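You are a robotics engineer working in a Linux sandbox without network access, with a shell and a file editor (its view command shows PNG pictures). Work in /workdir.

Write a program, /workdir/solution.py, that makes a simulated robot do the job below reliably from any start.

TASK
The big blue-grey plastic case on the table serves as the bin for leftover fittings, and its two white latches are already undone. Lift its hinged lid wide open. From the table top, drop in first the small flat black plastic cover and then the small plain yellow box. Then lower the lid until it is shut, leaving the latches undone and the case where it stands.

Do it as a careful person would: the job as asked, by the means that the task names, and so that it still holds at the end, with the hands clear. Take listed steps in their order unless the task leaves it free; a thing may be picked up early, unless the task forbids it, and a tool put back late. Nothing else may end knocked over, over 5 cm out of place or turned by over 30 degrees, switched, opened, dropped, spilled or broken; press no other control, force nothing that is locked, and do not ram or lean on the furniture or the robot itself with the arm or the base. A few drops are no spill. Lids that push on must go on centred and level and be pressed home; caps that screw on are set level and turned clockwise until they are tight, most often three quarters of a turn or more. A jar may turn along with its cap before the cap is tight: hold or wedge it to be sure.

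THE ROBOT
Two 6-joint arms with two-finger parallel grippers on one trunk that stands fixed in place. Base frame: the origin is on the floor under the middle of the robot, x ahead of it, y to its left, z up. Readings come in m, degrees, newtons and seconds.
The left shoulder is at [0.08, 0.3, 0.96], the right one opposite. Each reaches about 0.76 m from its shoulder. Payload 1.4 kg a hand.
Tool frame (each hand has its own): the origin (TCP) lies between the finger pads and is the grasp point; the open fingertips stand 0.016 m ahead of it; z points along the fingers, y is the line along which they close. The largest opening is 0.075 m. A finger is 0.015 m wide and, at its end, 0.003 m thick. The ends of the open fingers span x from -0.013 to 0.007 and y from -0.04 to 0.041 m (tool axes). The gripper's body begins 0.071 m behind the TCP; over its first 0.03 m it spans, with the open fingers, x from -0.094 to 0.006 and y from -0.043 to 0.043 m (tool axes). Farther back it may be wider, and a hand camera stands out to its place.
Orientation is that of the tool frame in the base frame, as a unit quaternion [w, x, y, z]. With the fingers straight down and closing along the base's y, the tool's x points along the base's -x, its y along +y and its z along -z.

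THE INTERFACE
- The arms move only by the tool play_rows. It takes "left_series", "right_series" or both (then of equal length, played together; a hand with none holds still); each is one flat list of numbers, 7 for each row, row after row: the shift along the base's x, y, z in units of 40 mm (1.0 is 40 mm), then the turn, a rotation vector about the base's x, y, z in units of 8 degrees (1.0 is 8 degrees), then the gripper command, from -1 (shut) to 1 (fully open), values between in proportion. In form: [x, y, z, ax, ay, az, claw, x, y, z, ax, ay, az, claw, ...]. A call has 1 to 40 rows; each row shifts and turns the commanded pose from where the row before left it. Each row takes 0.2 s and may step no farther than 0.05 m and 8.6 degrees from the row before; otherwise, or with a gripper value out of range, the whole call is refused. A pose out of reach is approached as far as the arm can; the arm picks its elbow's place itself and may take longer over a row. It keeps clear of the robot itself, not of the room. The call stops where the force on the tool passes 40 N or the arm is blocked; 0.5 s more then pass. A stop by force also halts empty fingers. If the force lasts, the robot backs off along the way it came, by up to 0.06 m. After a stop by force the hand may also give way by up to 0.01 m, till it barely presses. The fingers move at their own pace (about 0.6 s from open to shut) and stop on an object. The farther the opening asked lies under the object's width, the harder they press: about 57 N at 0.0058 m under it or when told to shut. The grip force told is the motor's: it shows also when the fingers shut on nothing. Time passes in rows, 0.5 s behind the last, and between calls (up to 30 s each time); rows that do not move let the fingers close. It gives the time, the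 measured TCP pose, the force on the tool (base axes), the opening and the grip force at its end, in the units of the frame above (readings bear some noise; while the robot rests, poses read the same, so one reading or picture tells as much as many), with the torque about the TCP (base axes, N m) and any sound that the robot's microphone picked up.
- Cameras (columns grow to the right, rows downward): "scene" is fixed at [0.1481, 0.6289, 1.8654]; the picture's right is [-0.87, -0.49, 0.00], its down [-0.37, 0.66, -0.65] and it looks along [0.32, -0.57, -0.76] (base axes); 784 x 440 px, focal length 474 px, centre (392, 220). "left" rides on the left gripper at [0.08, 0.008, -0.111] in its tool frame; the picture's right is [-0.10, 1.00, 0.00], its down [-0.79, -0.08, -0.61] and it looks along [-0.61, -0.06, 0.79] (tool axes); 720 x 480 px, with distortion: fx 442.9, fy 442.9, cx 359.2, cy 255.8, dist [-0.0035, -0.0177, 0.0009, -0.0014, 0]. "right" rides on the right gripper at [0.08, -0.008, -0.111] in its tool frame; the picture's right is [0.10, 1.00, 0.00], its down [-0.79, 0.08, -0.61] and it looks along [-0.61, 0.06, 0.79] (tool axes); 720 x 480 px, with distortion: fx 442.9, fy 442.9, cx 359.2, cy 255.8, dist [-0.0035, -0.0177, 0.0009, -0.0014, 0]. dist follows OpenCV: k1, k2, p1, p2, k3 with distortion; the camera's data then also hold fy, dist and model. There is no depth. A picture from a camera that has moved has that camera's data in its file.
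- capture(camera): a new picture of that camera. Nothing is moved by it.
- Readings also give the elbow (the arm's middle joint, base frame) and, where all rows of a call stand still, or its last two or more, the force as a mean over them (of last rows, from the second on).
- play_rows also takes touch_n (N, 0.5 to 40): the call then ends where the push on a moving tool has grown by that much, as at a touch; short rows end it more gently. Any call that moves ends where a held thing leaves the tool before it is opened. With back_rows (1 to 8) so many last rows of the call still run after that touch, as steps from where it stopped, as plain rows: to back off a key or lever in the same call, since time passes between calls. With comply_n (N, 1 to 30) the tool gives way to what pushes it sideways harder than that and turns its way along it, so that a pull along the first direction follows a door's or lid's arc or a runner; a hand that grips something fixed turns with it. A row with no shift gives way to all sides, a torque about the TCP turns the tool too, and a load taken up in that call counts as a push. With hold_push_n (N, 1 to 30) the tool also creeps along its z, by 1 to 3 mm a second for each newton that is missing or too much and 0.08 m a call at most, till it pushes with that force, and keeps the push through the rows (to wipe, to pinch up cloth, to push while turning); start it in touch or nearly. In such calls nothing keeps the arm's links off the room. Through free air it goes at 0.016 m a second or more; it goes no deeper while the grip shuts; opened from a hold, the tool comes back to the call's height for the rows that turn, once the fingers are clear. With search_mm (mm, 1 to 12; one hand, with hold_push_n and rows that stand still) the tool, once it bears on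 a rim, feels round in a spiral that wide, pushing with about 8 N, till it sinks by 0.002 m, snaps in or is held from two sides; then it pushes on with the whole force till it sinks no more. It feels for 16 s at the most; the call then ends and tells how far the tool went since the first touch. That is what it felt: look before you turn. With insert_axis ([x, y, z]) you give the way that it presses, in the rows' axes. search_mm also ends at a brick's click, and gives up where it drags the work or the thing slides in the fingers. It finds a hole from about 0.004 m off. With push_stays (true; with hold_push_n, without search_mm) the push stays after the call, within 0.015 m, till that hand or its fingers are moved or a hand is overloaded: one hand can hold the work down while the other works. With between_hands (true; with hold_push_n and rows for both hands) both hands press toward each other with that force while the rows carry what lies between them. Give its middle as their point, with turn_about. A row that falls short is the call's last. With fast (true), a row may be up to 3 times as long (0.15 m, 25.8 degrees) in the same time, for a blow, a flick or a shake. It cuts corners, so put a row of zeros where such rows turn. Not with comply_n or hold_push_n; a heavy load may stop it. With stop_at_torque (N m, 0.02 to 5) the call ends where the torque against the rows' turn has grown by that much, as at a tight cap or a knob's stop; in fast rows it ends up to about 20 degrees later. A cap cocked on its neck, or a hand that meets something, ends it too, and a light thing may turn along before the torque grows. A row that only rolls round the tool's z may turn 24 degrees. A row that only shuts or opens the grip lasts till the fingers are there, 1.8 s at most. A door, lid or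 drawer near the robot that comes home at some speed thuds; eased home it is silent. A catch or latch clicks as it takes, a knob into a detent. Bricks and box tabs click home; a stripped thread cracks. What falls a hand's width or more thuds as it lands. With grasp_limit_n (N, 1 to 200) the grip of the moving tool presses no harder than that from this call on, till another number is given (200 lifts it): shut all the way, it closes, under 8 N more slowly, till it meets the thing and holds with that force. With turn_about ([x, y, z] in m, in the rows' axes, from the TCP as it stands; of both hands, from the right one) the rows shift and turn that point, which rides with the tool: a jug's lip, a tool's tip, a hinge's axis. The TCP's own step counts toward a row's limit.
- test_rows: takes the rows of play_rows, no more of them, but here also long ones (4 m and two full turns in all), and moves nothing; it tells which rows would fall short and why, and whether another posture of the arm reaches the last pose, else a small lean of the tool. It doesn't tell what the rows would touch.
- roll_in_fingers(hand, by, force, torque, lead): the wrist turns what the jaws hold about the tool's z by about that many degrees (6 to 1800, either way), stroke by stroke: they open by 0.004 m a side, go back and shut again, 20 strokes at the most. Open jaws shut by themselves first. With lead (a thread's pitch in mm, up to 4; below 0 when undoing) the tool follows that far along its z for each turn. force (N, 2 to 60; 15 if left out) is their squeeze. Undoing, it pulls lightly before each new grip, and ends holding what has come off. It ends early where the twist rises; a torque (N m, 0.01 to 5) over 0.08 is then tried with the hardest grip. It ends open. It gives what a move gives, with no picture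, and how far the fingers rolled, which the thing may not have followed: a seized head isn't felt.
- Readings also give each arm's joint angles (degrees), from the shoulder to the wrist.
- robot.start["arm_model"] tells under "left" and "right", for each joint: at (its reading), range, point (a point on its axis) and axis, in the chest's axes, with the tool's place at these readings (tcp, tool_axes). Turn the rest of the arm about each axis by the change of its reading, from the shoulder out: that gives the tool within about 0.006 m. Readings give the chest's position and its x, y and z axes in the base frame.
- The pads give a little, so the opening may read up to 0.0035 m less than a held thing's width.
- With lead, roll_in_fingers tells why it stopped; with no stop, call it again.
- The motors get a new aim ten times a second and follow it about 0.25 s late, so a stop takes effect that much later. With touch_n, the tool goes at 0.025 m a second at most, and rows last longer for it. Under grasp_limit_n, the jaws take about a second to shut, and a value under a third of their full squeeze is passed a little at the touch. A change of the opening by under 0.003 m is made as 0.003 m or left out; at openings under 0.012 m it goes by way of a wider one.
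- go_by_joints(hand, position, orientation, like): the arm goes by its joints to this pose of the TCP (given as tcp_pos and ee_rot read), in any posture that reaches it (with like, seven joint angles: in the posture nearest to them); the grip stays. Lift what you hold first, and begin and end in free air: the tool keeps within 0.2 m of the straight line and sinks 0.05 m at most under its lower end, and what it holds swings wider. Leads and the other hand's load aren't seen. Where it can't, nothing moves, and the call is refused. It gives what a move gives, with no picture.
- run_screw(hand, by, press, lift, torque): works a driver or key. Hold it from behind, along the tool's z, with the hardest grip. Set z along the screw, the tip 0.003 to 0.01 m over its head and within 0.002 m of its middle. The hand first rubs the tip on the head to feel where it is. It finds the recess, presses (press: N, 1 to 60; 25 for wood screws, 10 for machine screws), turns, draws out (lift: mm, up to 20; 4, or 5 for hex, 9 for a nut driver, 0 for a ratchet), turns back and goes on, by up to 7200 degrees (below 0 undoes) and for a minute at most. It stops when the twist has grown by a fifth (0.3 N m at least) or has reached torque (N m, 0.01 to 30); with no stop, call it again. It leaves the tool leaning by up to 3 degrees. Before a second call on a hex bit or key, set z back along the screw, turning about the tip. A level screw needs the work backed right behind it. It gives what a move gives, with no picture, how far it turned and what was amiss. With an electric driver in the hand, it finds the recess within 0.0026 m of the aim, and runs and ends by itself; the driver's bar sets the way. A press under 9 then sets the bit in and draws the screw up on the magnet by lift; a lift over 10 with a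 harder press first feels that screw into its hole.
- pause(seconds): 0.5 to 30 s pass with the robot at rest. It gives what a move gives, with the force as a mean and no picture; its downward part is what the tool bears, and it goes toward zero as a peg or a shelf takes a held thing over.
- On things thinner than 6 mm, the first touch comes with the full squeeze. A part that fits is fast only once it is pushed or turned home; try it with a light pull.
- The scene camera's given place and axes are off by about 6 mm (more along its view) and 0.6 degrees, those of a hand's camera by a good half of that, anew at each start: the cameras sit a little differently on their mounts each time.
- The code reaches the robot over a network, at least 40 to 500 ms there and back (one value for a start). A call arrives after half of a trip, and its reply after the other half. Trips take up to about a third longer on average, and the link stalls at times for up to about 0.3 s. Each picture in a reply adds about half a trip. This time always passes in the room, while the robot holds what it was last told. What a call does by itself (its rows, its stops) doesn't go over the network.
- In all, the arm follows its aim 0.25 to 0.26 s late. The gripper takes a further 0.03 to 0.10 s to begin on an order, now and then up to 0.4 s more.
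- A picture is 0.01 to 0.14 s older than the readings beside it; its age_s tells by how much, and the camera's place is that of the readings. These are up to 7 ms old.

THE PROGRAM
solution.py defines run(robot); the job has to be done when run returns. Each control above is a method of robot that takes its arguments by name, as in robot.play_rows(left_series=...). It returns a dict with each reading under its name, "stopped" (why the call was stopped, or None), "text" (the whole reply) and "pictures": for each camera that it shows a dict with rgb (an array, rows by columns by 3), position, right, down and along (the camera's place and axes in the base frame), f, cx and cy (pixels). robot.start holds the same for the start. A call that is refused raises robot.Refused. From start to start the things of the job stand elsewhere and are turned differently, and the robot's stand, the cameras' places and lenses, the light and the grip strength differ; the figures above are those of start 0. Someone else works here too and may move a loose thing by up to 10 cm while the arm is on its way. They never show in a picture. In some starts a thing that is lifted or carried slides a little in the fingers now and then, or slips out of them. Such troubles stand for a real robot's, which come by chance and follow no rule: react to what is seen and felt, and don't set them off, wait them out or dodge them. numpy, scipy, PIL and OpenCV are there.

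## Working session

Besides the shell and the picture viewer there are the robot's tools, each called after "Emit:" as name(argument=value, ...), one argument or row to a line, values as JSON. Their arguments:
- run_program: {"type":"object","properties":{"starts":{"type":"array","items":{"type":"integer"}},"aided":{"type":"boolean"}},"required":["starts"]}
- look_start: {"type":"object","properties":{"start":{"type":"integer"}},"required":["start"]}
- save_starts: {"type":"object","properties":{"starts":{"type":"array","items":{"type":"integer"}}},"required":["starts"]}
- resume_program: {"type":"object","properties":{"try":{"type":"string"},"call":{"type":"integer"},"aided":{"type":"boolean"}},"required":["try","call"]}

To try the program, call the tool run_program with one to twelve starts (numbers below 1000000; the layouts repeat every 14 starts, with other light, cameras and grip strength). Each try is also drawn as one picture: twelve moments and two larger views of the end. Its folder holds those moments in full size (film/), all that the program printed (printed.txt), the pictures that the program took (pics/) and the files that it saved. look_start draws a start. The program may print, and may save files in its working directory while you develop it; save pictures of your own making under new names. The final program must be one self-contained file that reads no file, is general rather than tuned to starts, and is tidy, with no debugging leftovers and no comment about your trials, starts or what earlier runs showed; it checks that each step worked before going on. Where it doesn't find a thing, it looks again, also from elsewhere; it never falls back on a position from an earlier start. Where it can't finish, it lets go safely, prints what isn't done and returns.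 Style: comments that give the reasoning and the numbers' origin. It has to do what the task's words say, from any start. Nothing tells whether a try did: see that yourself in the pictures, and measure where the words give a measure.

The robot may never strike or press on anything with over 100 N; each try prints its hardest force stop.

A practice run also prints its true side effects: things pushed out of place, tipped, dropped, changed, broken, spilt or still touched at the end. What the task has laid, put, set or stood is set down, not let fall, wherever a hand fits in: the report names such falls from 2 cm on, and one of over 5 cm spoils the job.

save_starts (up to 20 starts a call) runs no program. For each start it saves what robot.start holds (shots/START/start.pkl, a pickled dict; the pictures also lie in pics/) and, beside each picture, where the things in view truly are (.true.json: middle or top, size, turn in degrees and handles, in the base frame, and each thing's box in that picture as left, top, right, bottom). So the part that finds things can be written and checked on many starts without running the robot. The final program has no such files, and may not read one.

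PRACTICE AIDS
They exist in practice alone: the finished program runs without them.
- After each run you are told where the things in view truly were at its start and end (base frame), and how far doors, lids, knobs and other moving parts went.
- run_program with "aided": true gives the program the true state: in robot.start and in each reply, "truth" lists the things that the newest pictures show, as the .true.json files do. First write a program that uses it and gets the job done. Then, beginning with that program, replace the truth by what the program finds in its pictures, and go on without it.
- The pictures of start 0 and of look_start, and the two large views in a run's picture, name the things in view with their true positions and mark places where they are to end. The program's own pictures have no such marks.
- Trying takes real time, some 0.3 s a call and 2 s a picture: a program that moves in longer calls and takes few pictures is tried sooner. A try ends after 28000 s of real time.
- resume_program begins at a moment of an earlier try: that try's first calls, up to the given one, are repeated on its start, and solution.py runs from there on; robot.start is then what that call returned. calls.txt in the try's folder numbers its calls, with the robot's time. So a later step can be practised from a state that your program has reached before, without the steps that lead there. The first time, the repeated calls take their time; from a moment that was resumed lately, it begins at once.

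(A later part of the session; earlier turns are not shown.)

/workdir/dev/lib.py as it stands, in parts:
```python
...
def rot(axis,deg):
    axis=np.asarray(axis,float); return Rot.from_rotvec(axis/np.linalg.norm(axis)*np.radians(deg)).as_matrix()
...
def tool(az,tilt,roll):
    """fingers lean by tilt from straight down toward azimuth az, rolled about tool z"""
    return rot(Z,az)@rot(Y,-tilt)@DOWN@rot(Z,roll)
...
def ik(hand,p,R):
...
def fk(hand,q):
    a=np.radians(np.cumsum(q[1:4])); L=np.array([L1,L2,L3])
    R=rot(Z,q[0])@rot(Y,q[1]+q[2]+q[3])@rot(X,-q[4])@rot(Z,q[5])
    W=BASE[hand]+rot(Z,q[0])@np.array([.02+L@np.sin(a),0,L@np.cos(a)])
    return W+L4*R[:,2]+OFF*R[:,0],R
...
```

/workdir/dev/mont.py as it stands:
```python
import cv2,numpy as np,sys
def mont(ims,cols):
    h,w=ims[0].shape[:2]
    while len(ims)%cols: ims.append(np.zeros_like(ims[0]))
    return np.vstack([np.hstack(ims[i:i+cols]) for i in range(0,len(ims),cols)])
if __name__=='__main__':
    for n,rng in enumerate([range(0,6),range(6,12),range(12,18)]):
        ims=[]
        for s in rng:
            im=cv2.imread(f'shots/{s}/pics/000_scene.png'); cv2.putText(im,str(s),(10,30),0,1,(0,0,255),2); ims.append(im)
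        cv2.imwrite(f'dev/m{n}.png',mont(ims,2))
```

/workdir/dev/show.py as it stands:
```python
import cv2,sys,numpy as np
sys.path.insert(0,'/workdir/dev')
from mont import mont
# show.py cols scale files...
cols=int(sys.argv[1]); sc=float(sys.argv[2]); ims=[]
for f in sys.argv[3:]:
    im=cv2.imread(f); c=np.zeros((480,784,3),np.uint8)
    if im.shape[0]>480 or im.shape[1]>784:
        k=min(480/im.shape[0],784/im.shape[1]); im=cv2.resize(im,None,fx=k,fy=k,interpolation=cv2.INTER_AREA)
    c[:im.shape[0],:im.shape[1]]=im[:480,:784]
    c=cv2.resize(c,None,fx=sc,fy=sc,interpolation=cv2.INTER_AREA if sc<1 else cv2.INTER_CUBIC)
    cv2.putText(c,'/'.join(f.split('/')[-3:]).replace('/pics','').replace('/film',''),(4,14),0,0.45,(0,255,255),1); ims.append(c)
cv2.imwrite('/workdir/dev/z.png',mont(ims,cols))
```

View /workdir/dev/z.png

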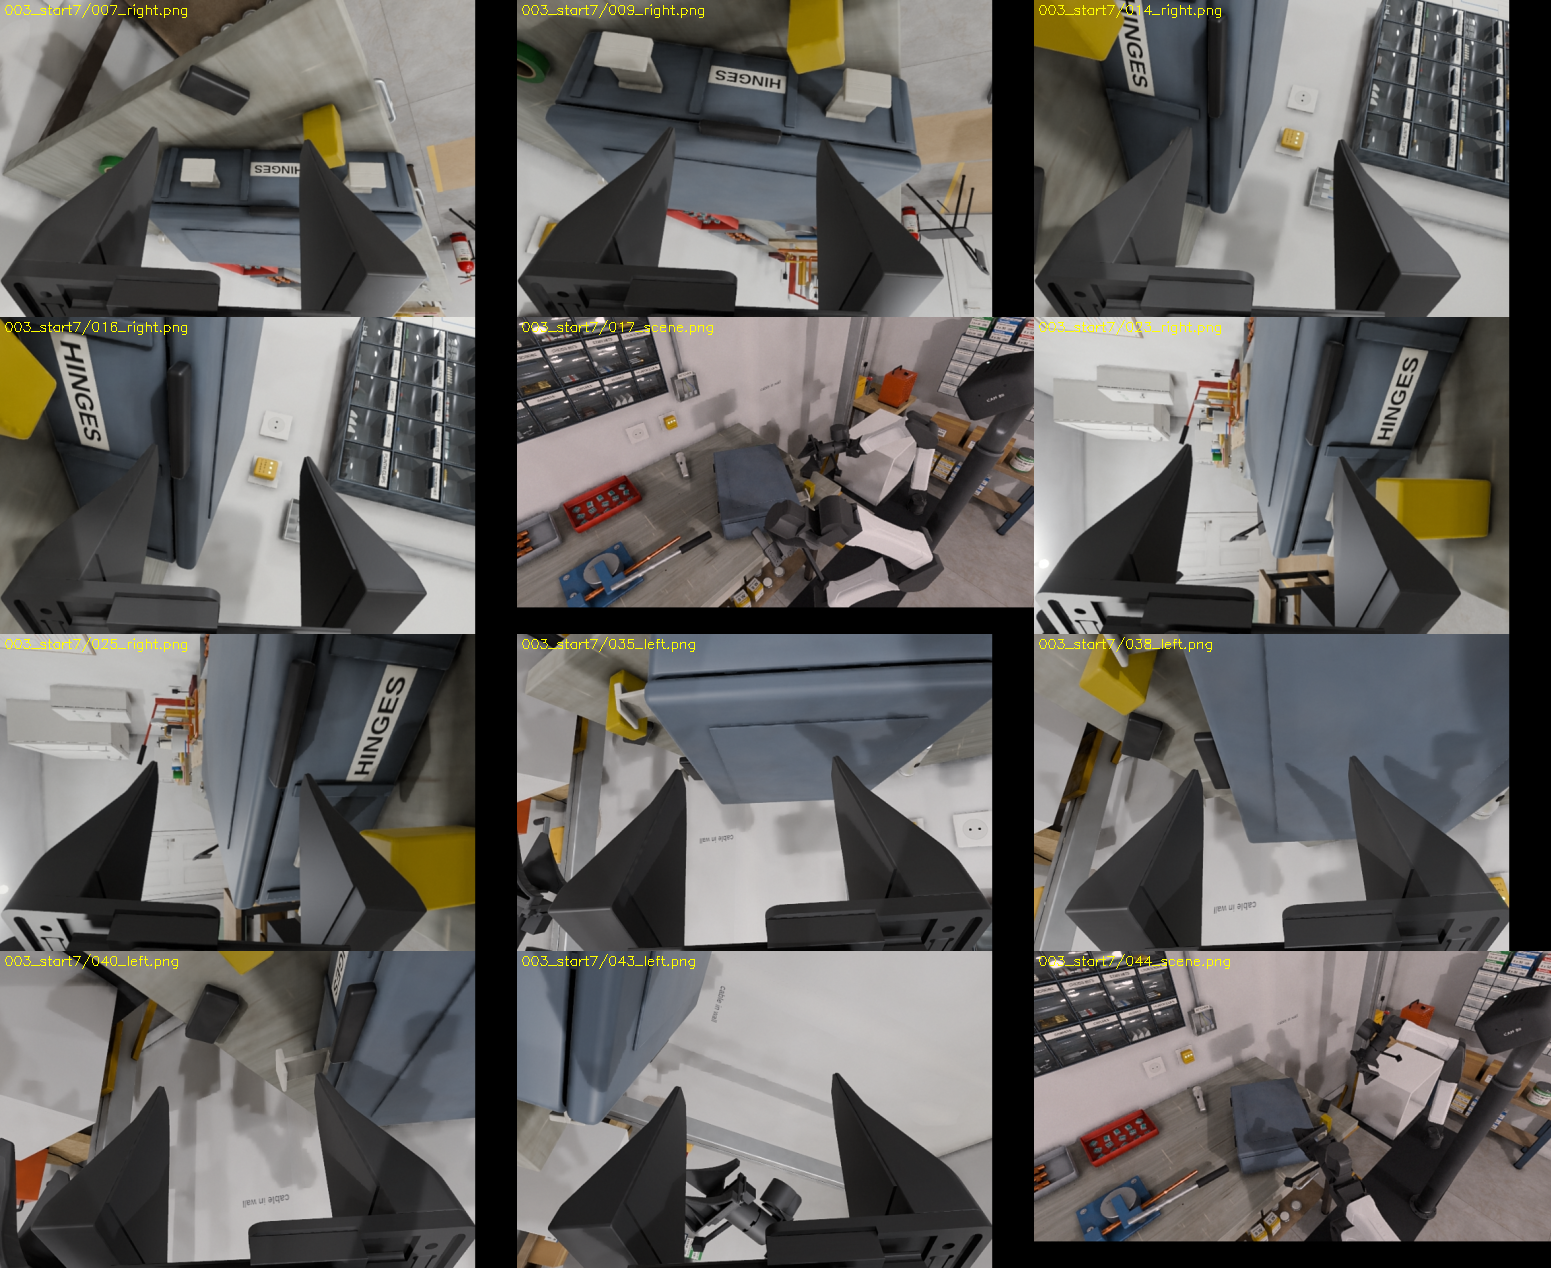

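```bash
cd /workdir; cat > dev/vis.py <<'E'
import numpy as np, cv2, itertools
from collections import namedtuple
from scipy.spatial.transform import Rotation as Rot
from scipy import ndimage
class Pose:
    def __init__(s,R=np.eye(3),t=(0,0,0)): s.R=np.array(R,float); s.t=np.array(t,float)
    def __matmul__(s,o): return Pose(s.R@o.R,s.R@o.t+s.t)
    def __call__(s,p): return np.asarray(p,float)@s.R.T+s.t
    def inv(s): return Pose(s.R.T,-s.R.T@s.t)
Part=namedtuple('Part','pose half radius marked')
def part(x,y,z,radius=0.,marked=False):
    b=np.array([x,y,z],float); return Part(Pose(t=b.mean(1)),(b[:,1]-b[:,0])/2,radius,marked)
def ray_depths(parts,eye,dirs):
    out=[]
    for p in parts:
        o=p.pose.inv()(eye); d=dirs@p.pose.R; d=np.where(abs(d)<1e-9,1e-9,d); h=p.half-0.3*p.radius
        a,b=(-h-o)/d,(h-o)/d
        near,far=np.minimum(a,b).max(1),np.maximum(a,b).min(1)
        out.append(np.where((near<far)&(near>0),near,np.inf))
    return np.array(out)
def outline(parts,eye,spacing):
    """points on the borders between marked and unmarked, and unit vectors toward the marked side"""
    P,N,I=[],[],[]
    for i,p in enumerate(parts):
        o=p.pose.inv()(eye); core=p.half-p.radius
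        for k in range(3):
            a,b=(k+1)%3,(k+2)%3; n=int(2*core[k]/spacing)
            if n<1: continue
            for sa,sb in itertools.product((-1,1),repeat=2):
                if (sa*o[a]>p.half[a])==(sb*o[b]>p.half[b]): continue
                pts=np.zeros((n,3)); pts[:,k]=((np.arange(n)+.5)/n*2-1)*core[k]; pts[:,a]=sa*core[a]; pts[:,b]=sb*core[b]
                nn=np.cross(pts[0]-o,np.eye(3)[k]); nn*=np.sign(nn[a]*sa+nn[b]*sb)/np.linalg.norm(nn)
                P.append(p.pose(pts+p.radius*nn)); N.append(np.tile(p.pose.R@nn,(n,1))); I+=[i]*n
    P,N,I=np.vstack(P),np.vstack(N),np.array(I)
    marked=np.array([p.marked for p in parts]+[False])
    def first(Q):
        d=ray_depths(parts,eye,Q-eye); return np.where(np.isfinite(d.min(0)),d.argmin(0),len(parts))
    inner,outer=first(P-.002*N),first(P+.002*N)
    keep=(inner==I)&(marked[outer]!=marked[I])
    d=ray_depths(parts,eye,P+.002*N-eye).min(0); keep&=d>0.97
    return P[keep],(N*np.where(marked[I],-1,1)[:,None])[keep],I[keep]
class View:
    def __init__(s,pic):
        s.pose=Pose(np.array([pic['right'],pic['down'],pic['along']]).T,pic['position'])
        u,_,vt=np.linalg.svd(s.pose.R); s.pose.R=u@vt
        s.f=np.array([pic['f'],pic.get('fy',pic['f'])]); s.c=np.array([pic['cx'],pic['cy']])-0.5
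        rgb=np.asarray(pic['rgb'])
        if 'dist' in pic:
            K=np.array([[s.f[0],0,s.c[0]],[0,s.f[1],s.c[1]],[0,0,1]]); h,w=rgb.shape[:2]
            rgb=cv2.remap(rgb,*cv2.initUndistortRectifyMap(K,np.array(pic['dist'],float),None,K,(w,h),cv2.CV_32FC1),cv2.INTER_LINEAR,borderMode=cv2.BORDER_REPLICATE)
        s.rgb=rgb; s.free=np.ones(rgb.shape[:2],np.uint8)
        g=cv2.GaussianBlur(rgb.astype(np.float32),(0,0),0.8)+12
        s.light=np.log(g.mean(2)); blue=np.log(g[...,2]/g[...,0])
        s.blue=np.clip(blue-np.median(blue[(abs(blue)<.2)&(g.mean(2)>100)]),-.02,.25)/.27
        s.yellow=np.clip(np.log(np.minimum(g[...,0],g[...,1])/g[...,2])-.3,0,.8)/.8
    def px(s,cam_pts):
        return cam_pts[...,:2]/np.maximum(cam_pts[...,2:],1e-3)*s.f+s.c
    def project(s,P): return s.px(s.pose.inv()(P))
    def hide(s,P):
        cv2.fillConvexPoly(s.free,cv2.convexHull(np.clip(s.project(P),-5e3,5e3).astype(np.int32)),0)
def sample(img,uv,order=1):
    uv=np.asarray(uv,np.float32); flat=uv.reshape(-1,uv.shape[-2],2)
    return cv2.remap(img,flat,None,cv2.INTER_LINEAR if order else cv2.INTER_NEAREST,borderValue=0).reshape(uv.shape[:-1])
def nudge(x,about):
    R=Rot.from_rotvec(x[3:]).as_matrix(); return Pose(R,about-R@about+x[:3])
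def refine(view,feat,parts,pose,prior,about,sigma,spacing,ranges=(14,10,7,5,3,3,2)):
    """Gauss-Newton on edge matches; sigma: prior spread of shift and turn about `about`"""
    for rg in ranges:
        P,N,I=outline(parts,pose.inv()(view.pose.t),spacing); P=pose(P); N=N@pose.R.T
        uv=view.project(P); n=view.project(P+1e-3*N)-uv; n/=np.linalg.norm(n,axis=1)[:,None]+1e-9
        ok=(sample(view.free,uv+3*n,0)>0)&(sample(view.free,uv-3*n,0)>0)&(view.pose.inv()(P)[:,2]>.03)
        if ok.sum()<8: return pose,0.,0,None
        P,uv,n,I=P[ok],uv[ok],n[ok],I[ok]
        s=np.arange(-rg-2,rg+2.1,.5); tg=n[:,::-1]*[1,-1]
        line=uv[:,None]+s[:,None]*n[:,None]
        prof=sum(sample(feat,line+k*tg[:,None]) for k in(-1.5,0,1.5))/3
        vis=sample(view.free,line,0)>0
        step=(prof[:,8:]-prof[:,:-8])*(vis[:,8:]&vis[:,:-8]); s=s[4:-4]
        j=(step*(1-.3*(s/rg)**2)).argmax(1); strength=step[np.arange(len(j)),j]
        wgt=np.maximum(step-.7*strength[:,None],0)*(abs(s-s[j][:,None])<=2)+1e-9*(s==s[j][:,None]); off=(wgt*s).sum(1)/wgt.sum(1)
        J=np.stack([((view.project(nudge(1e-4*e,about)(P))-uv)*n).sum(1)/1e-4 for e in np.eye(6)],1)
        D=pose@prior.inv(); x0=np.r_[D(about)-about,Rot.from_matrix(D.R).as_rotvec()]
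        x=np.zeros(6); w0=np.clip((strength-.1)/.3,0,1)
        for _ in range(4):
            w=w0/(1+((off-J@x)/(.3*rg))**2)**2/2.5**2
            H=J.T@(J*w[:,None])+np.diag(sigma**-2.)
            x=np.linalg.solve(H,J.T@(w*off)-x0/sigma**2)
        pose=nudge(x,about)@pose
    good=(strength>.2)&(abs(off-J@x)<1.8)
    return pose,good.mean(),int(good.sum()),dict(uv=uv,n=n,off=off-J@x,good=good,I=I,H=H,P=P,strength=strength)
def coarse(view,feat,parts,pose,spacing,top=4):
    """turns of the camera that bring the outline on the picture's edges"""
    P,N,I=outline(parts,pose.inv()(view.pose.t),spacing); cam=view.pose.inv()@pose
    P,N=cam(P),N@cam.R.T; uv=view.px(P); n=view.px(P+1e-3*N)-uv; n/=np.linalg.norm(n,axis=1)[:,None]+1e-9
    g=np.radians(np.arange(-10,10.1,1.)); turns=np.array(list(itertools.product(g,g,g[4:-4:3])))
    Rs=Rot.from_rotvec(turns).as_matrix(); uv=view.px(np.einsum('kij,nj->kni',Rs,P))
    soft=cv2.GaussianBlur(feat,(0,0),3)
    a,b=uv+7*n,uv-7*n
    sc=((sample(soft,a)-sample(soft,b))*sample(view.free,a,0)*sample(view.free,b,0)).sum(1)
    out=[]
    for _ in range(top):
        k=sc.argmax(); out.append(view.pose@Pose(Rs[k])@cam); sc[np.linalg.norm(turns-turns[k],axis=1)<np.radians(2.5)]=-np.inf
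    return out
def case_parts(D):
    ps=[part((-D['bu'],D['bu']),(-D['bv'],D['bv']),(0,.1),D['br'],True),
        part((-D['lu'],D['lu']),(-D['lv'],D['bv']),(.101,D['lz']),D['lr'],True),
        part((-D['tu'],D['tu']),(-D['tv'],-.14),(D['tz0'],D['tz1']),D['tr']),
        part((-D['su'],D['su']),(-.1456,-.14),(D['sz0'],D['sz1']))]
    for s in(-1,1):
        u=(s*D['hu']-D['hw'],s*D['hu']+D['hw'])
        hinge=Pose(Rot.from_rotvec([np.radians(80),0,0]).as_matrix(),(0,-D['pv'],.074))
        for p in (part(u,(-D['pt'],D['pt']),(0,D['hl'])),part(u,(-D['h0'],D['h1']),(D['hl']-D['ht'],D['hl']),.001)):
            ps.append(p._replace(pose=hinge@p.pose))
    return ps
DIM=dict(bu=.195,bv=.145,br=.006,lu=.195,lv=.146,lz=.127,lr=.006,tu=.04,tv=.165,tz0=.109,tz1=.117,tr=.002,su=.044,sz0=.024,sz1=.050,hu=.11,hw=.0225,pv=.148,pt=.002,hl=.05,h0=.022,h1=.018,ht=.004)
def finger_pts(w,s):
    prof=[(.018,-.008,.004),(0,-.016,.008),(-.02,-.03,.013),(-.065,-.096,.025)]
    return np.array([(x,s*(w/2+y),z) for z,x0,th in prof for x in(x0,.009) for y in(-.002,th)])
def hand_view(e):
    v=View(e['pic']); h=e['cam']
    if h!='scene':
        st=e['state']; q=st[h+'_ee_rot']; T=Pose(Rot.from_quat([*q[1:],q[0]]).as_matrix(),st[h+'_tcp_pos']); v.tool=T
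        for s in(-1,1): v.hide(T(finger_pts(st[h+'_width'],s)))
        v.hide(T(list(itertools.product((-.09,.009),(-.065,.065),(-.06,-.085)))))
    return v
def draw(view,info,k=1):
    im=view.rgb[...,::-1].copy(); im[view.free==0]=im[view.free==0]//2+np.array([0,0,50],np.uint8)
    if info:
        for uv,g in zip(info['uv'],info['good']): cv2.circle(im,(int(round(uv[0])),int(round(uv[1]))),1,(0,255,0) if g else (0,0,255),-1)
    return im
E
cat > dev/fit1.py <<'E'
import sys,pickle,time; sys.path.insert(0,'/workdir/dev')
from vis import *
np.set_printoptions(precision=1,suppress=True,linewidth=160)
parts=case_parts(DIM); res=[]
for s in [7,15,10,3,5]:
  L=pickle.load(open(f'runs/003_start{s}/log.pkl','rb'))
  for i,e in enumerate(L):
    c=e['truth']['hinge case']; T=Pose(Rot.from_rotvec([0,0,np.radians(c['yaw'])]).as_matrix(),(*c['centre'][:2],.88))
    v=hand_view(e); t0=time.time()
    if e['cam']=='scene':
        best=refine(v,v.blue,parts,T,T,v.pose.t,np.r_[[.006]*3,[.01]*3],.012); tp=T.t+[0,0,.1]
    else:
        sig=np.r_[[.012]*3,[.07]*3]
        best=max((refine(v,v.blue,parts,p,T,v.tool.t,sig,.005) for p in coarse(v,v.blue,parts,T,.01)),key=lambda r:r[2]); tp=v.tool.t
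    A,fr,n,info=best; E=T@A.inv()
    print(s,e['cam'][:1],e['tag'].ljust(6),'%.2f %3d'%(fr,n),'true-read mm',(E(tp)-tp)*1e3,'deg',Rot.from_matrix(E.R).as_rotvec(degrees=True),'%.1fs'%(time.time()-t0))
    cv2.imwrite(f'dev/fit_{s}_{i}.png',draw(v,info)); res.append((s,i,A,fr,n))
pickle.dump(res,open('dev/fit1.pkl','wb'))
E
python3 dev/fit1.py; python3 dev/show.py 3 0.66 dev/fit_7_{0,1,2,3,4,6,7,9,10}.png
python3 - <<'E'
import pickle,numpy as np
from scipy.spatial.transform import Rotation as Rot
for s in range(0,20,3):
    d=pickle.load(open(f'/workdir/shots/{s}/start.pkl','rb')); p=d['pictures']['right']; q=d['right_ee_rot']; R=Rot.from_quat([*q[1:],q[0]]).as_matrix()
    print(s,p['model'],p['f'],p['cx'],p['cy'],p['dist'],(R.T@(p['position']-d['right_tcp_pos'])).round(3),(R.T@p['along']).round(2),p['rgb'].shape,'dist' in d['pictures']['scene'])
E
```

```text
7 s s      0.78  97 true-read mm [-4.6  5.1 -6.7] deg [0.2 0.3 0.1] 0.0s
7 r over   0.85 198 true-read mm [-9.8 -2.4 12.5] deg [-0.3 -4.1  0.1] 0.2s
7 r front  0.67 251 true-read mm [-8.7 -1.9  8.3] deg [ 1.3 -3.7  0.7] 0.2s
7 r hook9  0.90 184 true-read mm [-22.5  -3.4  15.6] deg [ 0.1 -4.5 -0.3] 0.2s
7 r hook4  0.77 159 true-read mm [-18.1   0.7  14.3] deg [ 0.6 -4.4 -1.5] 0.2s
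7 s s      0.77  95 true-read mm [-4.9  5.1 -6.6] deg [0.2 0.3 0.1] 0.0s
7 r hook9  0.78 187 true-read mm [-13.5  -8.   13.7] deg [ 1.3 -3.7  0.7] 0.2s
7 r hook4  0.68 146 true-read mm [-13.7  -8.4  13.8] deg [ 1.6 -3.9  0.4] 0.2s
7 r over   0.86 204 true-read mm [-6.  -5.5 12.1] deg [ 0.3 -3.8  1. ] 0.2s
7 l side   0.99 179 true-read mm [-7.6 -0.8  3.8] deg [-1.2  0.4  2.1] 0.2s
7 l top    1.00 116 true-read mm [-4.2 -0.9  4.5] deg [-0.5  0.4  2.2] 0.2s
7 l box    0.77  72 true-read mm [-2.7 -5.3 -4.8] deg [ 0.2 -0.4  2.1] 0.2s
7 l cage   0.98  96 true-read mm [-6.6 -0.8 -0.4] deg [-1.3  0.8 -0.7] 0.2s
7 s s      0.79  98 true-read mm [-4.7  5.1 -6.7] deg [0.2 0.3 0.1] 0.0s
15 s s      0.60  75 true-read mm [ 3.4  1.1 -0. ] deg [ 0.  -0.1  0.1] 0.0s
15 r over   0.83 176 true-read mm [-2.3 -1.9  6.9] deg [ 0.3 -2.3 -0.1] 0.2s
15 r front  0.65 243 true-read mm [-1.  -1.5  2.7] deg [ 1.6 -2.   0.6] 0.2s
15 r hook9  0.54 110 true-read mm [-10.4   0.7   5.2] deg [ 0.6 -2.6 -0.4] 0.2s
15 r hook4  0.38  80 true-read mm [-8.1  1.2  4.7] deg [ 0.5 -2.6 -0.4] 0.2s
15 s s      0.62  78 true-read mm [ 3.5  1.1 -0. ] deg [ 0.  -0.1  0.1] 0.0s
15 r hook9  0.65 152 true-read mm [-8.2 -1.3 12. ] deg [ 1.6 -2.5  1.2] 0.2s
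15 r hook4  0.50  96 true-read mm [-8.2 -0.6 11.7] deg [ 1.6 -2.5  1.1] 0.2s
15 r over   0.85 194 true-read mm [-3.6  0.7  6.6] deg [ 0.6 -2.5  0.2] 0.2s
15 l side   0.96 178 true-read mm [-7.5  3.5  8.7] deg [-0.7 -1.8 -1.5] 0.2s
15 l top    1.00 112 true-read mm [-4.8  1.6  7.3] deg [-1.3 -0.8 -1.6] 0.2s
15 l box    0.57  52 true-read mm [-4.8 -3.8 -0.8] deg [-1.2 -1.2 -1.3] 0.2s
15 l cage   0.51  48 true-read mm [-0.3 -2.1  6.1] deg [-2.  -1.2 -0.8] 0.2s
15 s s      0.67  85 true-read mm [3.6 1.1 0. ] deg [ 0.  -0.1  0.1] 0.0s
10 s s      0.71 109 true-read mm [ -0.6 -15.5 -11.8] deg [-0.7  0.1 -0.1] 0.0s
10 r over   0.83 176 true-read mm [ 2.  -5.6  5.7] deg [-0.2  3.6 -3.8] 0.2s
10 r front  0.66 240 true-read mm [ -4.8 -11.   -4. ] deg [ 1.1  2.7 -3.5] 0.2s
10 r hook9  0.78 167 true-read mm [-1.7 -7.5 -3. ] deg [ 1.4  4.4 -1.4] 0.2s
10 r hook4  0.50 111 true-read mm [-0.6 -9.8 -3.9] deg [ 1.2  4.7 -0.8] 0.2s
10 s s      0.64  98 true-read mm [ 1.  -9.7 -6.8] deg [-0.4  0.1 -0.2] 0.0s
10 r hook9  0.64 155 true-read mm [ -0.7 -10.1 -11.9] deg [ 1.5  4.  -0.6] 0.2s
10 r hook4  0.54 114 true-read mm [  1.   -9.7 -11.8] deg [ 1.2  3.9 -0.8] 0.2s
10 r over   0.84 179 true-read mm [-6.4 -4.6  4.4] deg [ 0.4  3.  -3.8] 0.2s
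10 l side   1.00 184 true-read mm [-9.4  3.6  9.4] deg [-0.8 -0.8  1.1] 0.2s
10 l top    1.00 116 true-read mm [-5.9  0.5  9.1] deg [-0.6 -0.6  1.1] 0.2s
10 l box    0.80  74 true-read mm [-3.8 -5.  -1.7] deg [-0.2 -1.4  0.9] 0.2s
10 l cage   0.96  89 true-read mm [-0.9 -3.1  7.8] deg [-1.8 -0.4 -0.9] 0.2s
10 s s      0.60  92 true-read mm [  2.6 -10.1  -7.5] deg [-0.5 -0.  -0.1] 0.0s
3 s s      1.00 124 true-read mm [ 3.6 -0.1  8. ] deg [-0.1 -0.3  0. ] 0.0s
3 r over   0.91 155 true-read mm [-2.9 -5.3  0.3] deg [-5.1  0.7  2.3] 0.2s
3 r front  0.83 161 true-read mm [-4.6 -5.4  0.5] deg [-5.3 -0.   1.7] 0.2s
3 r hook9  0.87 174 true-read mm [10.   6.  -8.4] deg [-3.2 -0.3 -2.3] 0.2s
3 r hook4  0.55 117 true-read mm [ 6.3  6.5 -8.9] deg [-3.4 -0.3 -2.4] 0.2s
3 s s      1.00 124 true-read mm [ 3.6 -0.2  8.2] deg [-0.1 -0.3  0. ] 0.0s
3 r hook9  0.72 166 true-read mm [ 6.4 -0.8 -9.3] deg [-3.2 -1.  -2.2] 0.2s
3 r hook4  0.60 120 true-read mm [  7.1   0.7 -11.4] deg [-3.2 -1.1 -2.1] 0.2s
3 r over   0.91 166 true-read mm [-4.7 -4.2 -1. ] deg [-4.6  0.4  2.4] 0.2s
3 l side   0.99 192 true-read mm [-9.4  5.   5. ] deg [ 3.  -1.3 -4.2] 0.2s
3 l top    1.00 129 true-read mm [-6.5  6.4  6.8] deg [ 2.2 -0.4 -4.8] 0.2s
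3 l box    0.58  53 true-read mm [-4.9  1.5 -2.3] deg [ 2.5 -1.4 -3.3] 0.2s
3 l cage   1.00  93 true-read mm [-2.  -3.3  0.7] deg [ 3.6 -1.2 -3.6] 0.2s
3 s s      0.85 105 true-read mm [ 4.2 -0.3  6. ] deg [-0.1 -0.3  0.1] 0.0s
5 s s      0.63  98 true-read mm [ 1.1 -3.6 -0.8] deg [-0.1 -0.  -0. ] 0.0s
5 r over   0.87 161 true-read mm [-1.7 -4.1  0.8] deg [-2.   3.4  0.2] 0.2s
5 r front  0.69 232 true-read mm [ -1.1 -10.7  -5.2] deg [-2.1  2.3  0.4] 0.2s
5 r hook9  0.83 179 true-read mm [  5.8   0.2 -10.4] deg [-0.7  2.9 -1.3] 0.2s
5 r hook4  0.67 143 true-read mm [ 3.4 -1.5 -9.9] deg [-1.1  3.  -0.7] 0.2s
5 s s      0.68 105 true-read mm [ 1.3 -3.6 -0.8] deg [-0.1 -0.  -0. ] 0.0s
5 r hook9  0.72 170 true-read mm [  6.7  -4.6 -15.9] deg [-0.8  2.3 -0.9] 0.2s
5 r hook4  0.47  99 true-read mm [ -6.7   3.6 -16.2] deg [-1.2  2.  -1.2] 0.2s
5 r over   0.87 165 true-read mm [-3.1 -3.8 -0.9] deg [-1.6  3.1  0.4] 0.2s
5 l side   0.99 179 true-read mm [-9.5  1.8 -6.9] deg [ 0.6  1.7 -1.5] 0.2s
5 l top    1.00 109 true-read mm [-4.1  1.7 -5.5] deg [ 1.1  2.4 -1.3] 0.2s
5 l box    0.61  54 true-read mm [ -7.7   2.1 -10.3] deg [ 2.4  2.1 -0.7] 0.2s
5 l cage   0.96  80 true-read mm [  5.1   2.1 -11.2] deg [ 2.8  0.9 -1.5] 0.2s
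5 s s      0.54  84 true-read mm [ 0.3 -2.9 -0.8] deg [-0.1  0.  -0.1] 0.0s
0 radial 442.9 359.2 255.8 [-0.0035 -0.0177  0.0009 -0.0014  0.    ] [ 0.081 -0.008 -0.111] [-0.61  0.06  0.79] (480, 720, 3) False
3 radial 442.9 359.2 255.8 [-0.0035 -0.0177  0.0009 -0.0014  0.    ] [ 0.081 -0.008 -0.111] [-0.61  0.06  0.79] (480, 720, 3) False
6 radial 442.9 359.2 255.8 [-0.0035 -0.0177  0.0009 -0.0014  0.    ] [ 0.081 -0.008 -0.111] [-0.61  0.06  0.79] (480, 720, 3) False
9 radial 442.9 359.2 255.8 [-0.0035 -0.0177  0.0009 -0.0014  0.    ] [ 0.081 -0.007 -0.111] [-0.61  0.06  0.79] (480, 720, 3) False
12 radial 442.9 359.2 255.8 [-0.0035 -0.0177  0.0009 -0.0014  0.    ] [ 0.081 -0.008 -0.111] [-0.61  0.06  0.79] (480, 720, 3) False
15 radial 442.9 359.2 255.8 [-0.0035 -0.0177  0.0009 -0.0014  0.    ] [ 0.08  -0.008 -0.111] [-0.61  0.06  0.79] (480, 720, 3) False
18 radial 442.9 359.2 255.8 [-0.0035 -0.0177  0.0009 -0.0014  0.    ] [ 0.08  -0.008 -0.111] [-0.61  0.06  0.79] (480, 720, 3) False
```

View /workdir/dev/z.png

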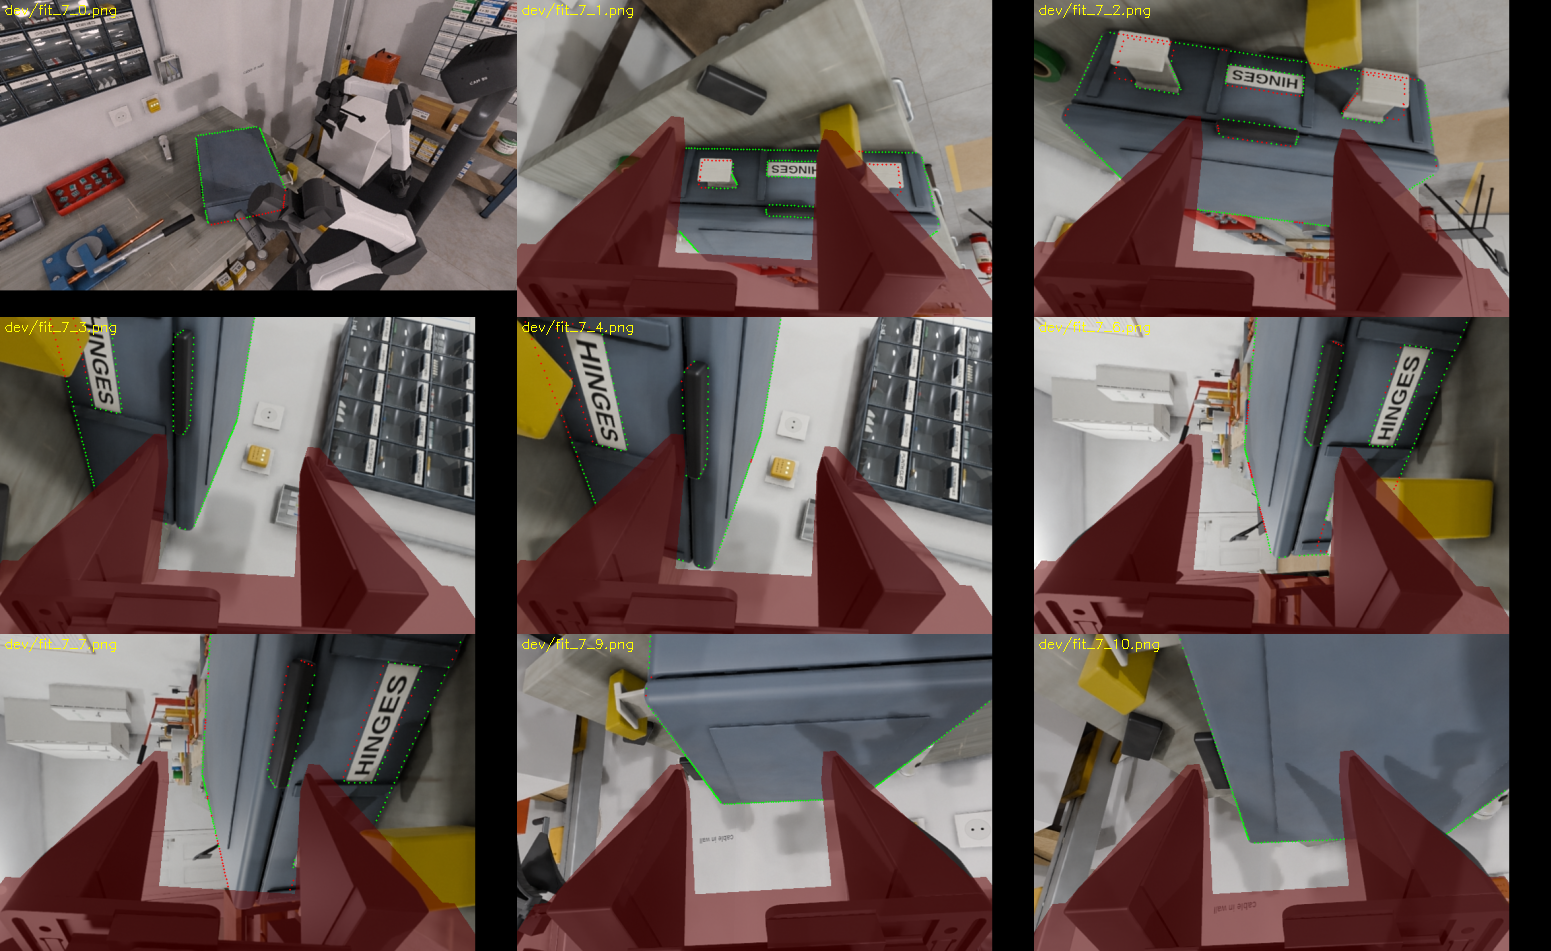

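```bash
cd /workdir; cat > dev/cmap.py <<'E'
import sys,pickle; sys.path.insert(0,'/workdir/dev')
from vis import *
from mont import mont
ims=[]
for s,i in [(15,0),(15,4),(15,7),(5,0),(5,7),(10,0)]:
    e=pickle.load(open(f'runs/003_start{s}/log.pkl','rb'))[i]; v=hand_view(e)
    g=cv2.GaussianBlur(v.rgb.astype(np.float32),(0,0),0.8)+12; b=np.log(g[...,2]/g[...,0])
    m=cv2.applyColorMap((np.clip(b+.3,0,.8)/.8*255).astype(np.uint8),cv2.COLORMAP_TURBO)
    print(s,i,np.median(b[(abs(b)<.2)&(g.mean(2)>100)]))
    ims+= [cv2.resize(x[:440,:720],None,fx=.53,fy=.53,interpolation=cv2.INTER_AREA) for x in (v.rgb[...,::-1],m)]
cv2.imwrite('dev/z.png',mont(ims,4))
E
python3 dev/cmap.py
```

```text
15 0 -0.08369091
15 4 0.041450158
15 7 0.036682773
5 0 -0.02311548
5 7 0.01700851
10 0 -0.03403977
```

View /workdir/dev/z.png

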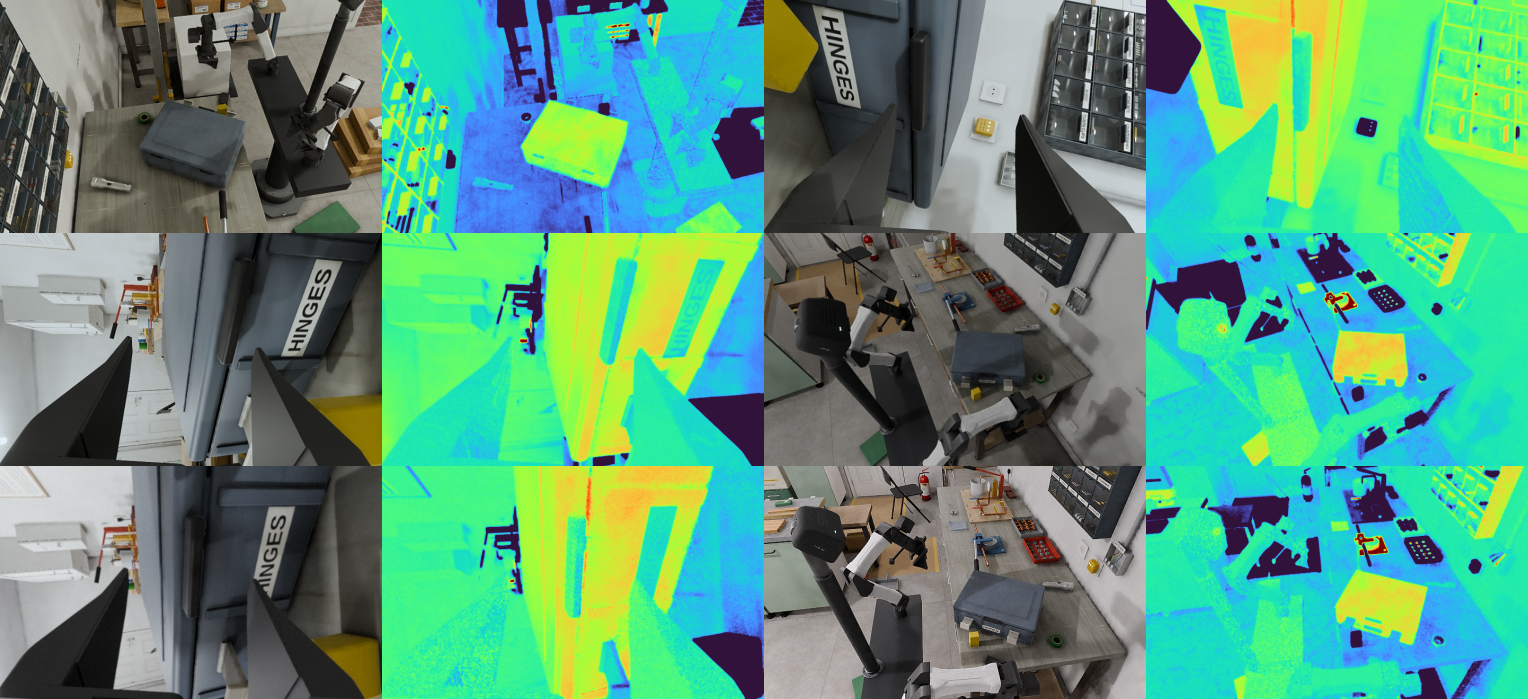

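```bash
cd /workdir; sed -i 's/-.02,.25)\/.27/-.12,.3)\/.25/' dev/vis.py
cat > dev/ba.py <<'E'
import sys,pickle,time; sys.path.insert(0,'/workdir/dev')
from vis import *
from scipy.spatial import cKDTree
np.set_printoptions(precision=1,suppress=True,linewidth=160)
D=dict(DIM); D.update(hl=.055,h0=.025,h1=.016); keys=[k for k in D if k not in('bu','pt','ht')]
views=[]
for s,i,A,fr,n in pickle.load(open('dev/fit1.pkl','rb')):
    e=pickle.load(open(f'runs/003_start{s}/log.pkl','rb'))[i]
    if e['cam']=='scene' or (s==3 and e['tag']=='cage'): continue
    views.append([hand_view(e),A,s,i])
def resid(v,A,parts,obs,on,oi):
    P,N,I=outline(parts,A.inv()(v.pose.t),.002); P=A(P); N=N@A.R.T
    uv=v.project(P); n=v.project(P+1e-3*N)-uv; n/=np.linalg.norm(n,axis=1)[:,None]
    d,j=cKDTree(np.c_[uv,n*30,I*30]).query(np.c_[obs,on*30,oi*30]); return ((obs-uv[j])*n[j]).sum(1),d<12
for it,rg in enumerate([8,8,6,5,4,3]):
    H=np.zeros((len(keys),)*2); g=np.zeros(len(keys)); parts=case_parts(D); fr=[]
    for V in views:
        v,A=V[:2]; sig=np.r_[[.03]*3,[.1]*3]
        A,f,_,_=refine(v,v.blue,parts,A,A,v.tool.t,sig,.005,(5,3,3)); V[1]=A; fr.append(f)
        _,_,_,info=refine(v,v.blue,parts,A,A,v.tool.t,sig*1e-4,.005,(rg,))
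        k=info['strength']>.25; obs=(info['uv']+info['n']*info['off'][:,None])[k]; a=(obs,info['n'][k],info['I'][k])
        r,ok=resid(v,A,parts,*a); cols=[]
        for key in keys:
            D2=dict(D); D2[key]+=3e-4; r2,o2=resid(v,A,case_parts(D2),*a); cols.append((r2-r)/3e-4); ok&=o2&(abs(r2-r)<3)
        for e in np.eye(6):
            r2,o2=resid(v,nudge(2e-4*e,v.tool.t)@A,parts,*a); cols.append((r2-r)/2e-4); ok&=o2&(abs(r2-r)<3)
        J=np.array(cols).T; w=ok/(1+(r/(rg*.4))**2); Hf=J.T@(J*w[:,None]); gf=J.T@(w*r); m=len(keys)
        Hi=np.linalg.inv(Hf[m:,m:]+np.diag(sig**-2.)); H+=Hf[:m,:m]-Hf[:m,m:]@Hi@Hf[m:,:m]; g+=gf[:m]-Hf[:m,m:]@Hi@gf[m:]
    x=-np.linalg.solve(H+np.eye(len(keys))/.0005**2,g)
    for k,dx in zip(keys,x): D[k]+=dx
    print(it,round(np.mean(fr),3),{k:round(float(x)*1e3,1) for k,x in D.items()} if it in(0,3,5) else '')
pickle.dump(D,open('dev/dim.pkl','wb'))
E
time python3 dev/ba.py
```

```text
0 0.763 {'bu': 195.0, 'bv': 145.2, 'br': 6.1, 'lu': 195.7, 'lv': 146.2, 'lz': 127.1, 'lr': 6.0, 'tu': 41.5, 'tv': 164.8, 'tz0': 109.4, 'tz1': 117.4, 'tr': 3.2, 'su': 44.0, 'sz0': 25.7, 'sz1': 49.4, 'hu': 109.7, 'hw': 23.6, 'pv': 147.0, 'pt': 2.0, 'hl': 59.2, 'h0': 23.8, 'h1': 16.4, 'ht': 4.0}
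1 0.848 
2 0.858 
3 0.863 {'bu': 195.0, 'bv': 145.5, 'br': 6.3, 'lu': 196.7, 'lv': 146.4, 'lz': 127.4, 'lr': 6.5, 'tu': 42.5, 'tv': 163.7, 'tz0': 108.7, 'tz1': 118.3, 'tr': 5.2, 'su': 44.3, 'sz0': 26.4, 'sz1': 49.9, 'hu': 109.2, 'hw': 23.3, 'pv': 146.0, 'pt': 2.0, 'hl': 63.1, 'h0': 22.1, 'h1': 13.3, 'ht': 4.0}
4 0.868 
5 0.868 {'bu': 195.0, 'bv': 145.6, 'br': 6.4, 'lu': 197.1, 'lv': 146.5, 'lz': 127.6, 'lr': 6.9, 'tu': 42.6, 'tv': 163.1, 'tz0': 108.4, 'tz1': 118.7, 'tr': 5.9, 'su': 44.4, 'sz0': 26.5, 'sz1': 50.2, 'hu': 109.2, 'hw': 23.3, 'pv': 145.7, 'pt': 2.0, 'hl': 63.5, 'h0': 21.9, 'h1': 13.0, 'ht': 4.0}
real	1m11.638s
user	1m11.357s
sys	0m0.528s
```

```bash
cd /workdir; python3 - <<'E'
import re
s=open('dev/vis.py').read()
s=re.sub(r"DIM=dict\(.*\)\n","DIM=dict(bu=.195,bv=.1455,br=.006,lu=.1965,lv=.1465,lz=.1275,lr=.0065,tu=.0415,tv=.163,tz0=.109,tz1=.118,tr=.004,su=.044,sz0=.0262,sz1=.050,hu=.1095,hw=.023,pv=.146,pt=.002,hl=.0633,h0=.022,h1=.013,ht=.004)\n",s)
open('dev/vis.py','w').write(s)
s=open('dev/fit1.py').read()
s=s.replace("res.append((s,i,A,fr,n))","res.append((s,i,A,fr,n)); infos[s,i]=(info['H'],v.tool if e['cam']!='scene' else None,T,e['cam'],e['tag'],e['state'].get(e['cam']+'_joint angles'))").replace("res=[]","res=[]; infos={}")+"pickle.dump(infos,open('dev/infos.pkl','wb'))\n"
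open('dev/fit1.py','w').write(s)
E
python3 dev/fit1.py | awk '{printf "%s%s:%s ", $2,$3,$4} NR%14==0{print ""}'
cat > dev/err.py <<'E'
import sys,pickle; sys.path.insert(0,'/workdir/dev')
from vis import *
import lib
from scipy.optimize import least_squares
np.set_printoptions(precision=1,suppress=True,linewidth=160)
F=pickle.load(open('dev/fit1.pkl','rb')); I=pickle.load(open('dev/infos.pkl','rb'))
CAM=np.array([.08,0,-.111])
def grav(h,q):
    a=np.radians(np.cumsum(q[1:4])); p,R=lib.fk(h,q); com=p-.11*R[:,2]-.04*R[:,0]
    W=p-lib.L4*R[:,2]-lib.OFF*R[:,0]; ax5=-(lib.rot(lib.Z,q[0])@lib.rot(lib.Y,q[1:4].sum()))[:,0]; ax4=lib.rot(lib.Z,q[0])[:,1]
    tq=np.cross(com-W,[0,0,-7.]); t4=tq@ax4+11*.074*np.sin(a[2]); t3=t4+22*.25*np.sin(a[1]); t2=t3+35*.264*np.sin(a[0])
    return np.array([0,t2/10,t3/6,t4/1.5,tq@ax5/.7,0])
for mode in ('off','off+sag'):
  print(mode)
  for s in [7,15,10,3,5]:
    for h in ('right',):
        V=[(I[a,i],A) for a,i,A,fr,n in F if a==s and I[a,i][3]==h]
        def model(x,tool):
            q=lib.ik(h,tool.t,tool.R)[0]; p0,R0=lib.fk(h,q); p,R=lib.fk(h,q+x[:6]+(x[12:18]*grav(h,q) if mode!='off' else 0))
            return Pose(R,p)@nudge(np.r_[x[6:9]*1e-3,np.radians(x[9:12])],CAM)@Pose(R0,p0).inv()
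        def res(x,raw=False):
            out=[]
            for (H,tool,T,_,tag,_),A in V:
                D=model(x,tool).inv()@T@A.inv(); d=np.r_[(D(tool.t)-tool.t)*1e3,Rot.from_matrix(D.R).as_rotvec(degrees=True)]
                out.append(d if raw else d/np.r_[[1.5]*3,[.3]*3])
            return np.array(out) if raw else np.r_[np.ravel(out),x/np.r_[[2.]*6,[3]*3,[.35]*3,[1.]*6]]
        r=least_squares(res,np.zeros(18)); d=res(r.x,True)
        print(s,h,'off',r.x[:6],'mount',r.x[6:12],'sag',r.x[12:] if mode!='off' else '','rms',d.std(0),'max',abs(d).max(0)[:3])
E
python3 dev/err.py
```

```text
ss:0.82 rover:0.98 rfront:0.93 rhook9:0.92 rhook4:0.89 ss:0.83 rhook9:0.84 rhook4:0.95 rover:0.98 lside:1.00 ltop:1.00 lbox:0.90 lcage:1.00 ss:0.90 
ss:1.00 rover:1.00 rfront:0.94 rhook9:0.68 rhook4:0.54 ss:1.00 rhook9:0.87 rhook4:0.87 rover:0.99 lside:0.98 ltop:1.00 lbox:0.87 lcage:0.64 ss:0.98 
ss:0.78 rover:0.97 rfront:0.94 rhook9:0.87 rhook4:0.63 ss:0.63 rhook9:0.76 rhook4:0.59 rover:0.99 lside:1.00 ltop:1.00 lbox:0.87 lcage:0.95 ss:0.60 
ss:1.00 rover:1.00 rfront:0.99 rhook9:0.93 rhook4:0.78 ss:1.00 rhook9:0.76 rhook4:0.69 rover:0.98 lside:1.00 ltop:1.00 lbox:0.91 lcage:1.00 ss:0.86 
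ss:0.84 rover:1.00 rfront:0.94 rhook9:0.88 rhook4:0.84 ss:0.67 rhook9:0.81 rhook4:0.64 rover:0.99 lside:1.00 ltop:1.00 lbox:0.92 lcage:1.00 ss:0.77 
off
7 right off [ 0.3 -4.3  3.7 -2.8 -0.4 -0.8] mount [ 2.6  1.4 -2.2  0.1 -0.3 -0.1] sag  rms [2.3 2.4 2.9 0.2 0.2 0.4] max [4.3 3.9 5.8]
15 right off [-0.  -2.9  2.5 -1.9  0.8 -0.5] mount [ 1.  -2.2  1.5  0.3 -0.   0.1] sag  rms [0.2 1.4 2.1 0.1 0.1 0.3] max [0.9 2.6 3.8]
10 right off [-0.7  0.6 -0.2  1.7  0.8  3.2] mount [-0.4 -2.2 -5.1 -0.1 -0.3  0.2] sag  rms [4.4 3.7 2.5 0.2 0.2 0.2] max [9.3 6.2 4.2]
3 right off [ 1.3  1.3 -1.7  2.3 -4.3 -2.4] mount [-1.5  0.8 -1.2 -0.1  0.1 -0.1] sag  rms [3.1 2.2 1.4 0.2 0.2 0.4] max [6.6 3.5 2. ]
5 right off [ 0.3  1.9 -1.4  2.6 -1.5 -0.1] mount [-1.1 -0.3 -4.  -0.1  0.2  0. ] sag  rms [4.5 3.6 2.  0.2 0.2 0.4] max [9.9 5.9 2.9]
off+sag
7 right off [ 0.2 -5.3  3.3 -2.9 -0.4 -0.8] mount [ 2.6  1.7 -2.1  0.  -0.3 -0.1] sag [0.  1.4 0.4 0.2 0.2 0. ] rms [2.4 2.5 2.  0.1 0.2 0.4] max [4.3 3.5 3.9]
15 right off [-0.  -3.6  2.2 -1.8  0.7 -0.5] mount [ 1.1 -1.9  1.3  0.3 -0.1  0. ] sag [-0.   1.1  0.3 -0.1  0.2  0. ] rms [0.3 1.5 1.3 0.1 0.1 0.3] max [0.9 2.8 2.1]
10 right off [-0.6  1.1  0.4  1.8  0.8  3.3] mount [-0.3 -2.2 -5.9 -0.  -0.4  0.2] sag [-0.  -0.5 -0.8 -0.5  0.6  0. ] rms [4.3 3.7 2.5 0.1 0.2 0.2] max [9.2 6.2 4.4]
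3 right off [ 1.2  1.3 -1.6  2.2 -4.3 -2.5] mount [-1.6  0.7 -0.7 -0.2  0.2 -0.1] sag [ 0.  -0.1 -0.1  0.4  0.1  0. ] rms [3.1 2.2 1.3 0.2 0.2 0.4] max [6.6 3.3 2. ]
5 right off [ 0.3  2.6 -1.   2.7 -1.4 -0.1] mount [-1.2 -0.7 -4.  -0.   0.2  0. ] sag [-0.  -1.1 -0.4 -0.3  0.3  0. ] rms [4.4 3.5 1.7 0.2 0.2 0.4] max [10.   5.6  2.4]
```

```bash
cd /workdir; python3 dev/show.py 2 1 dev/fit_{10_4,10_7,15_4,5_7}.png
```

```text
(no output)
```

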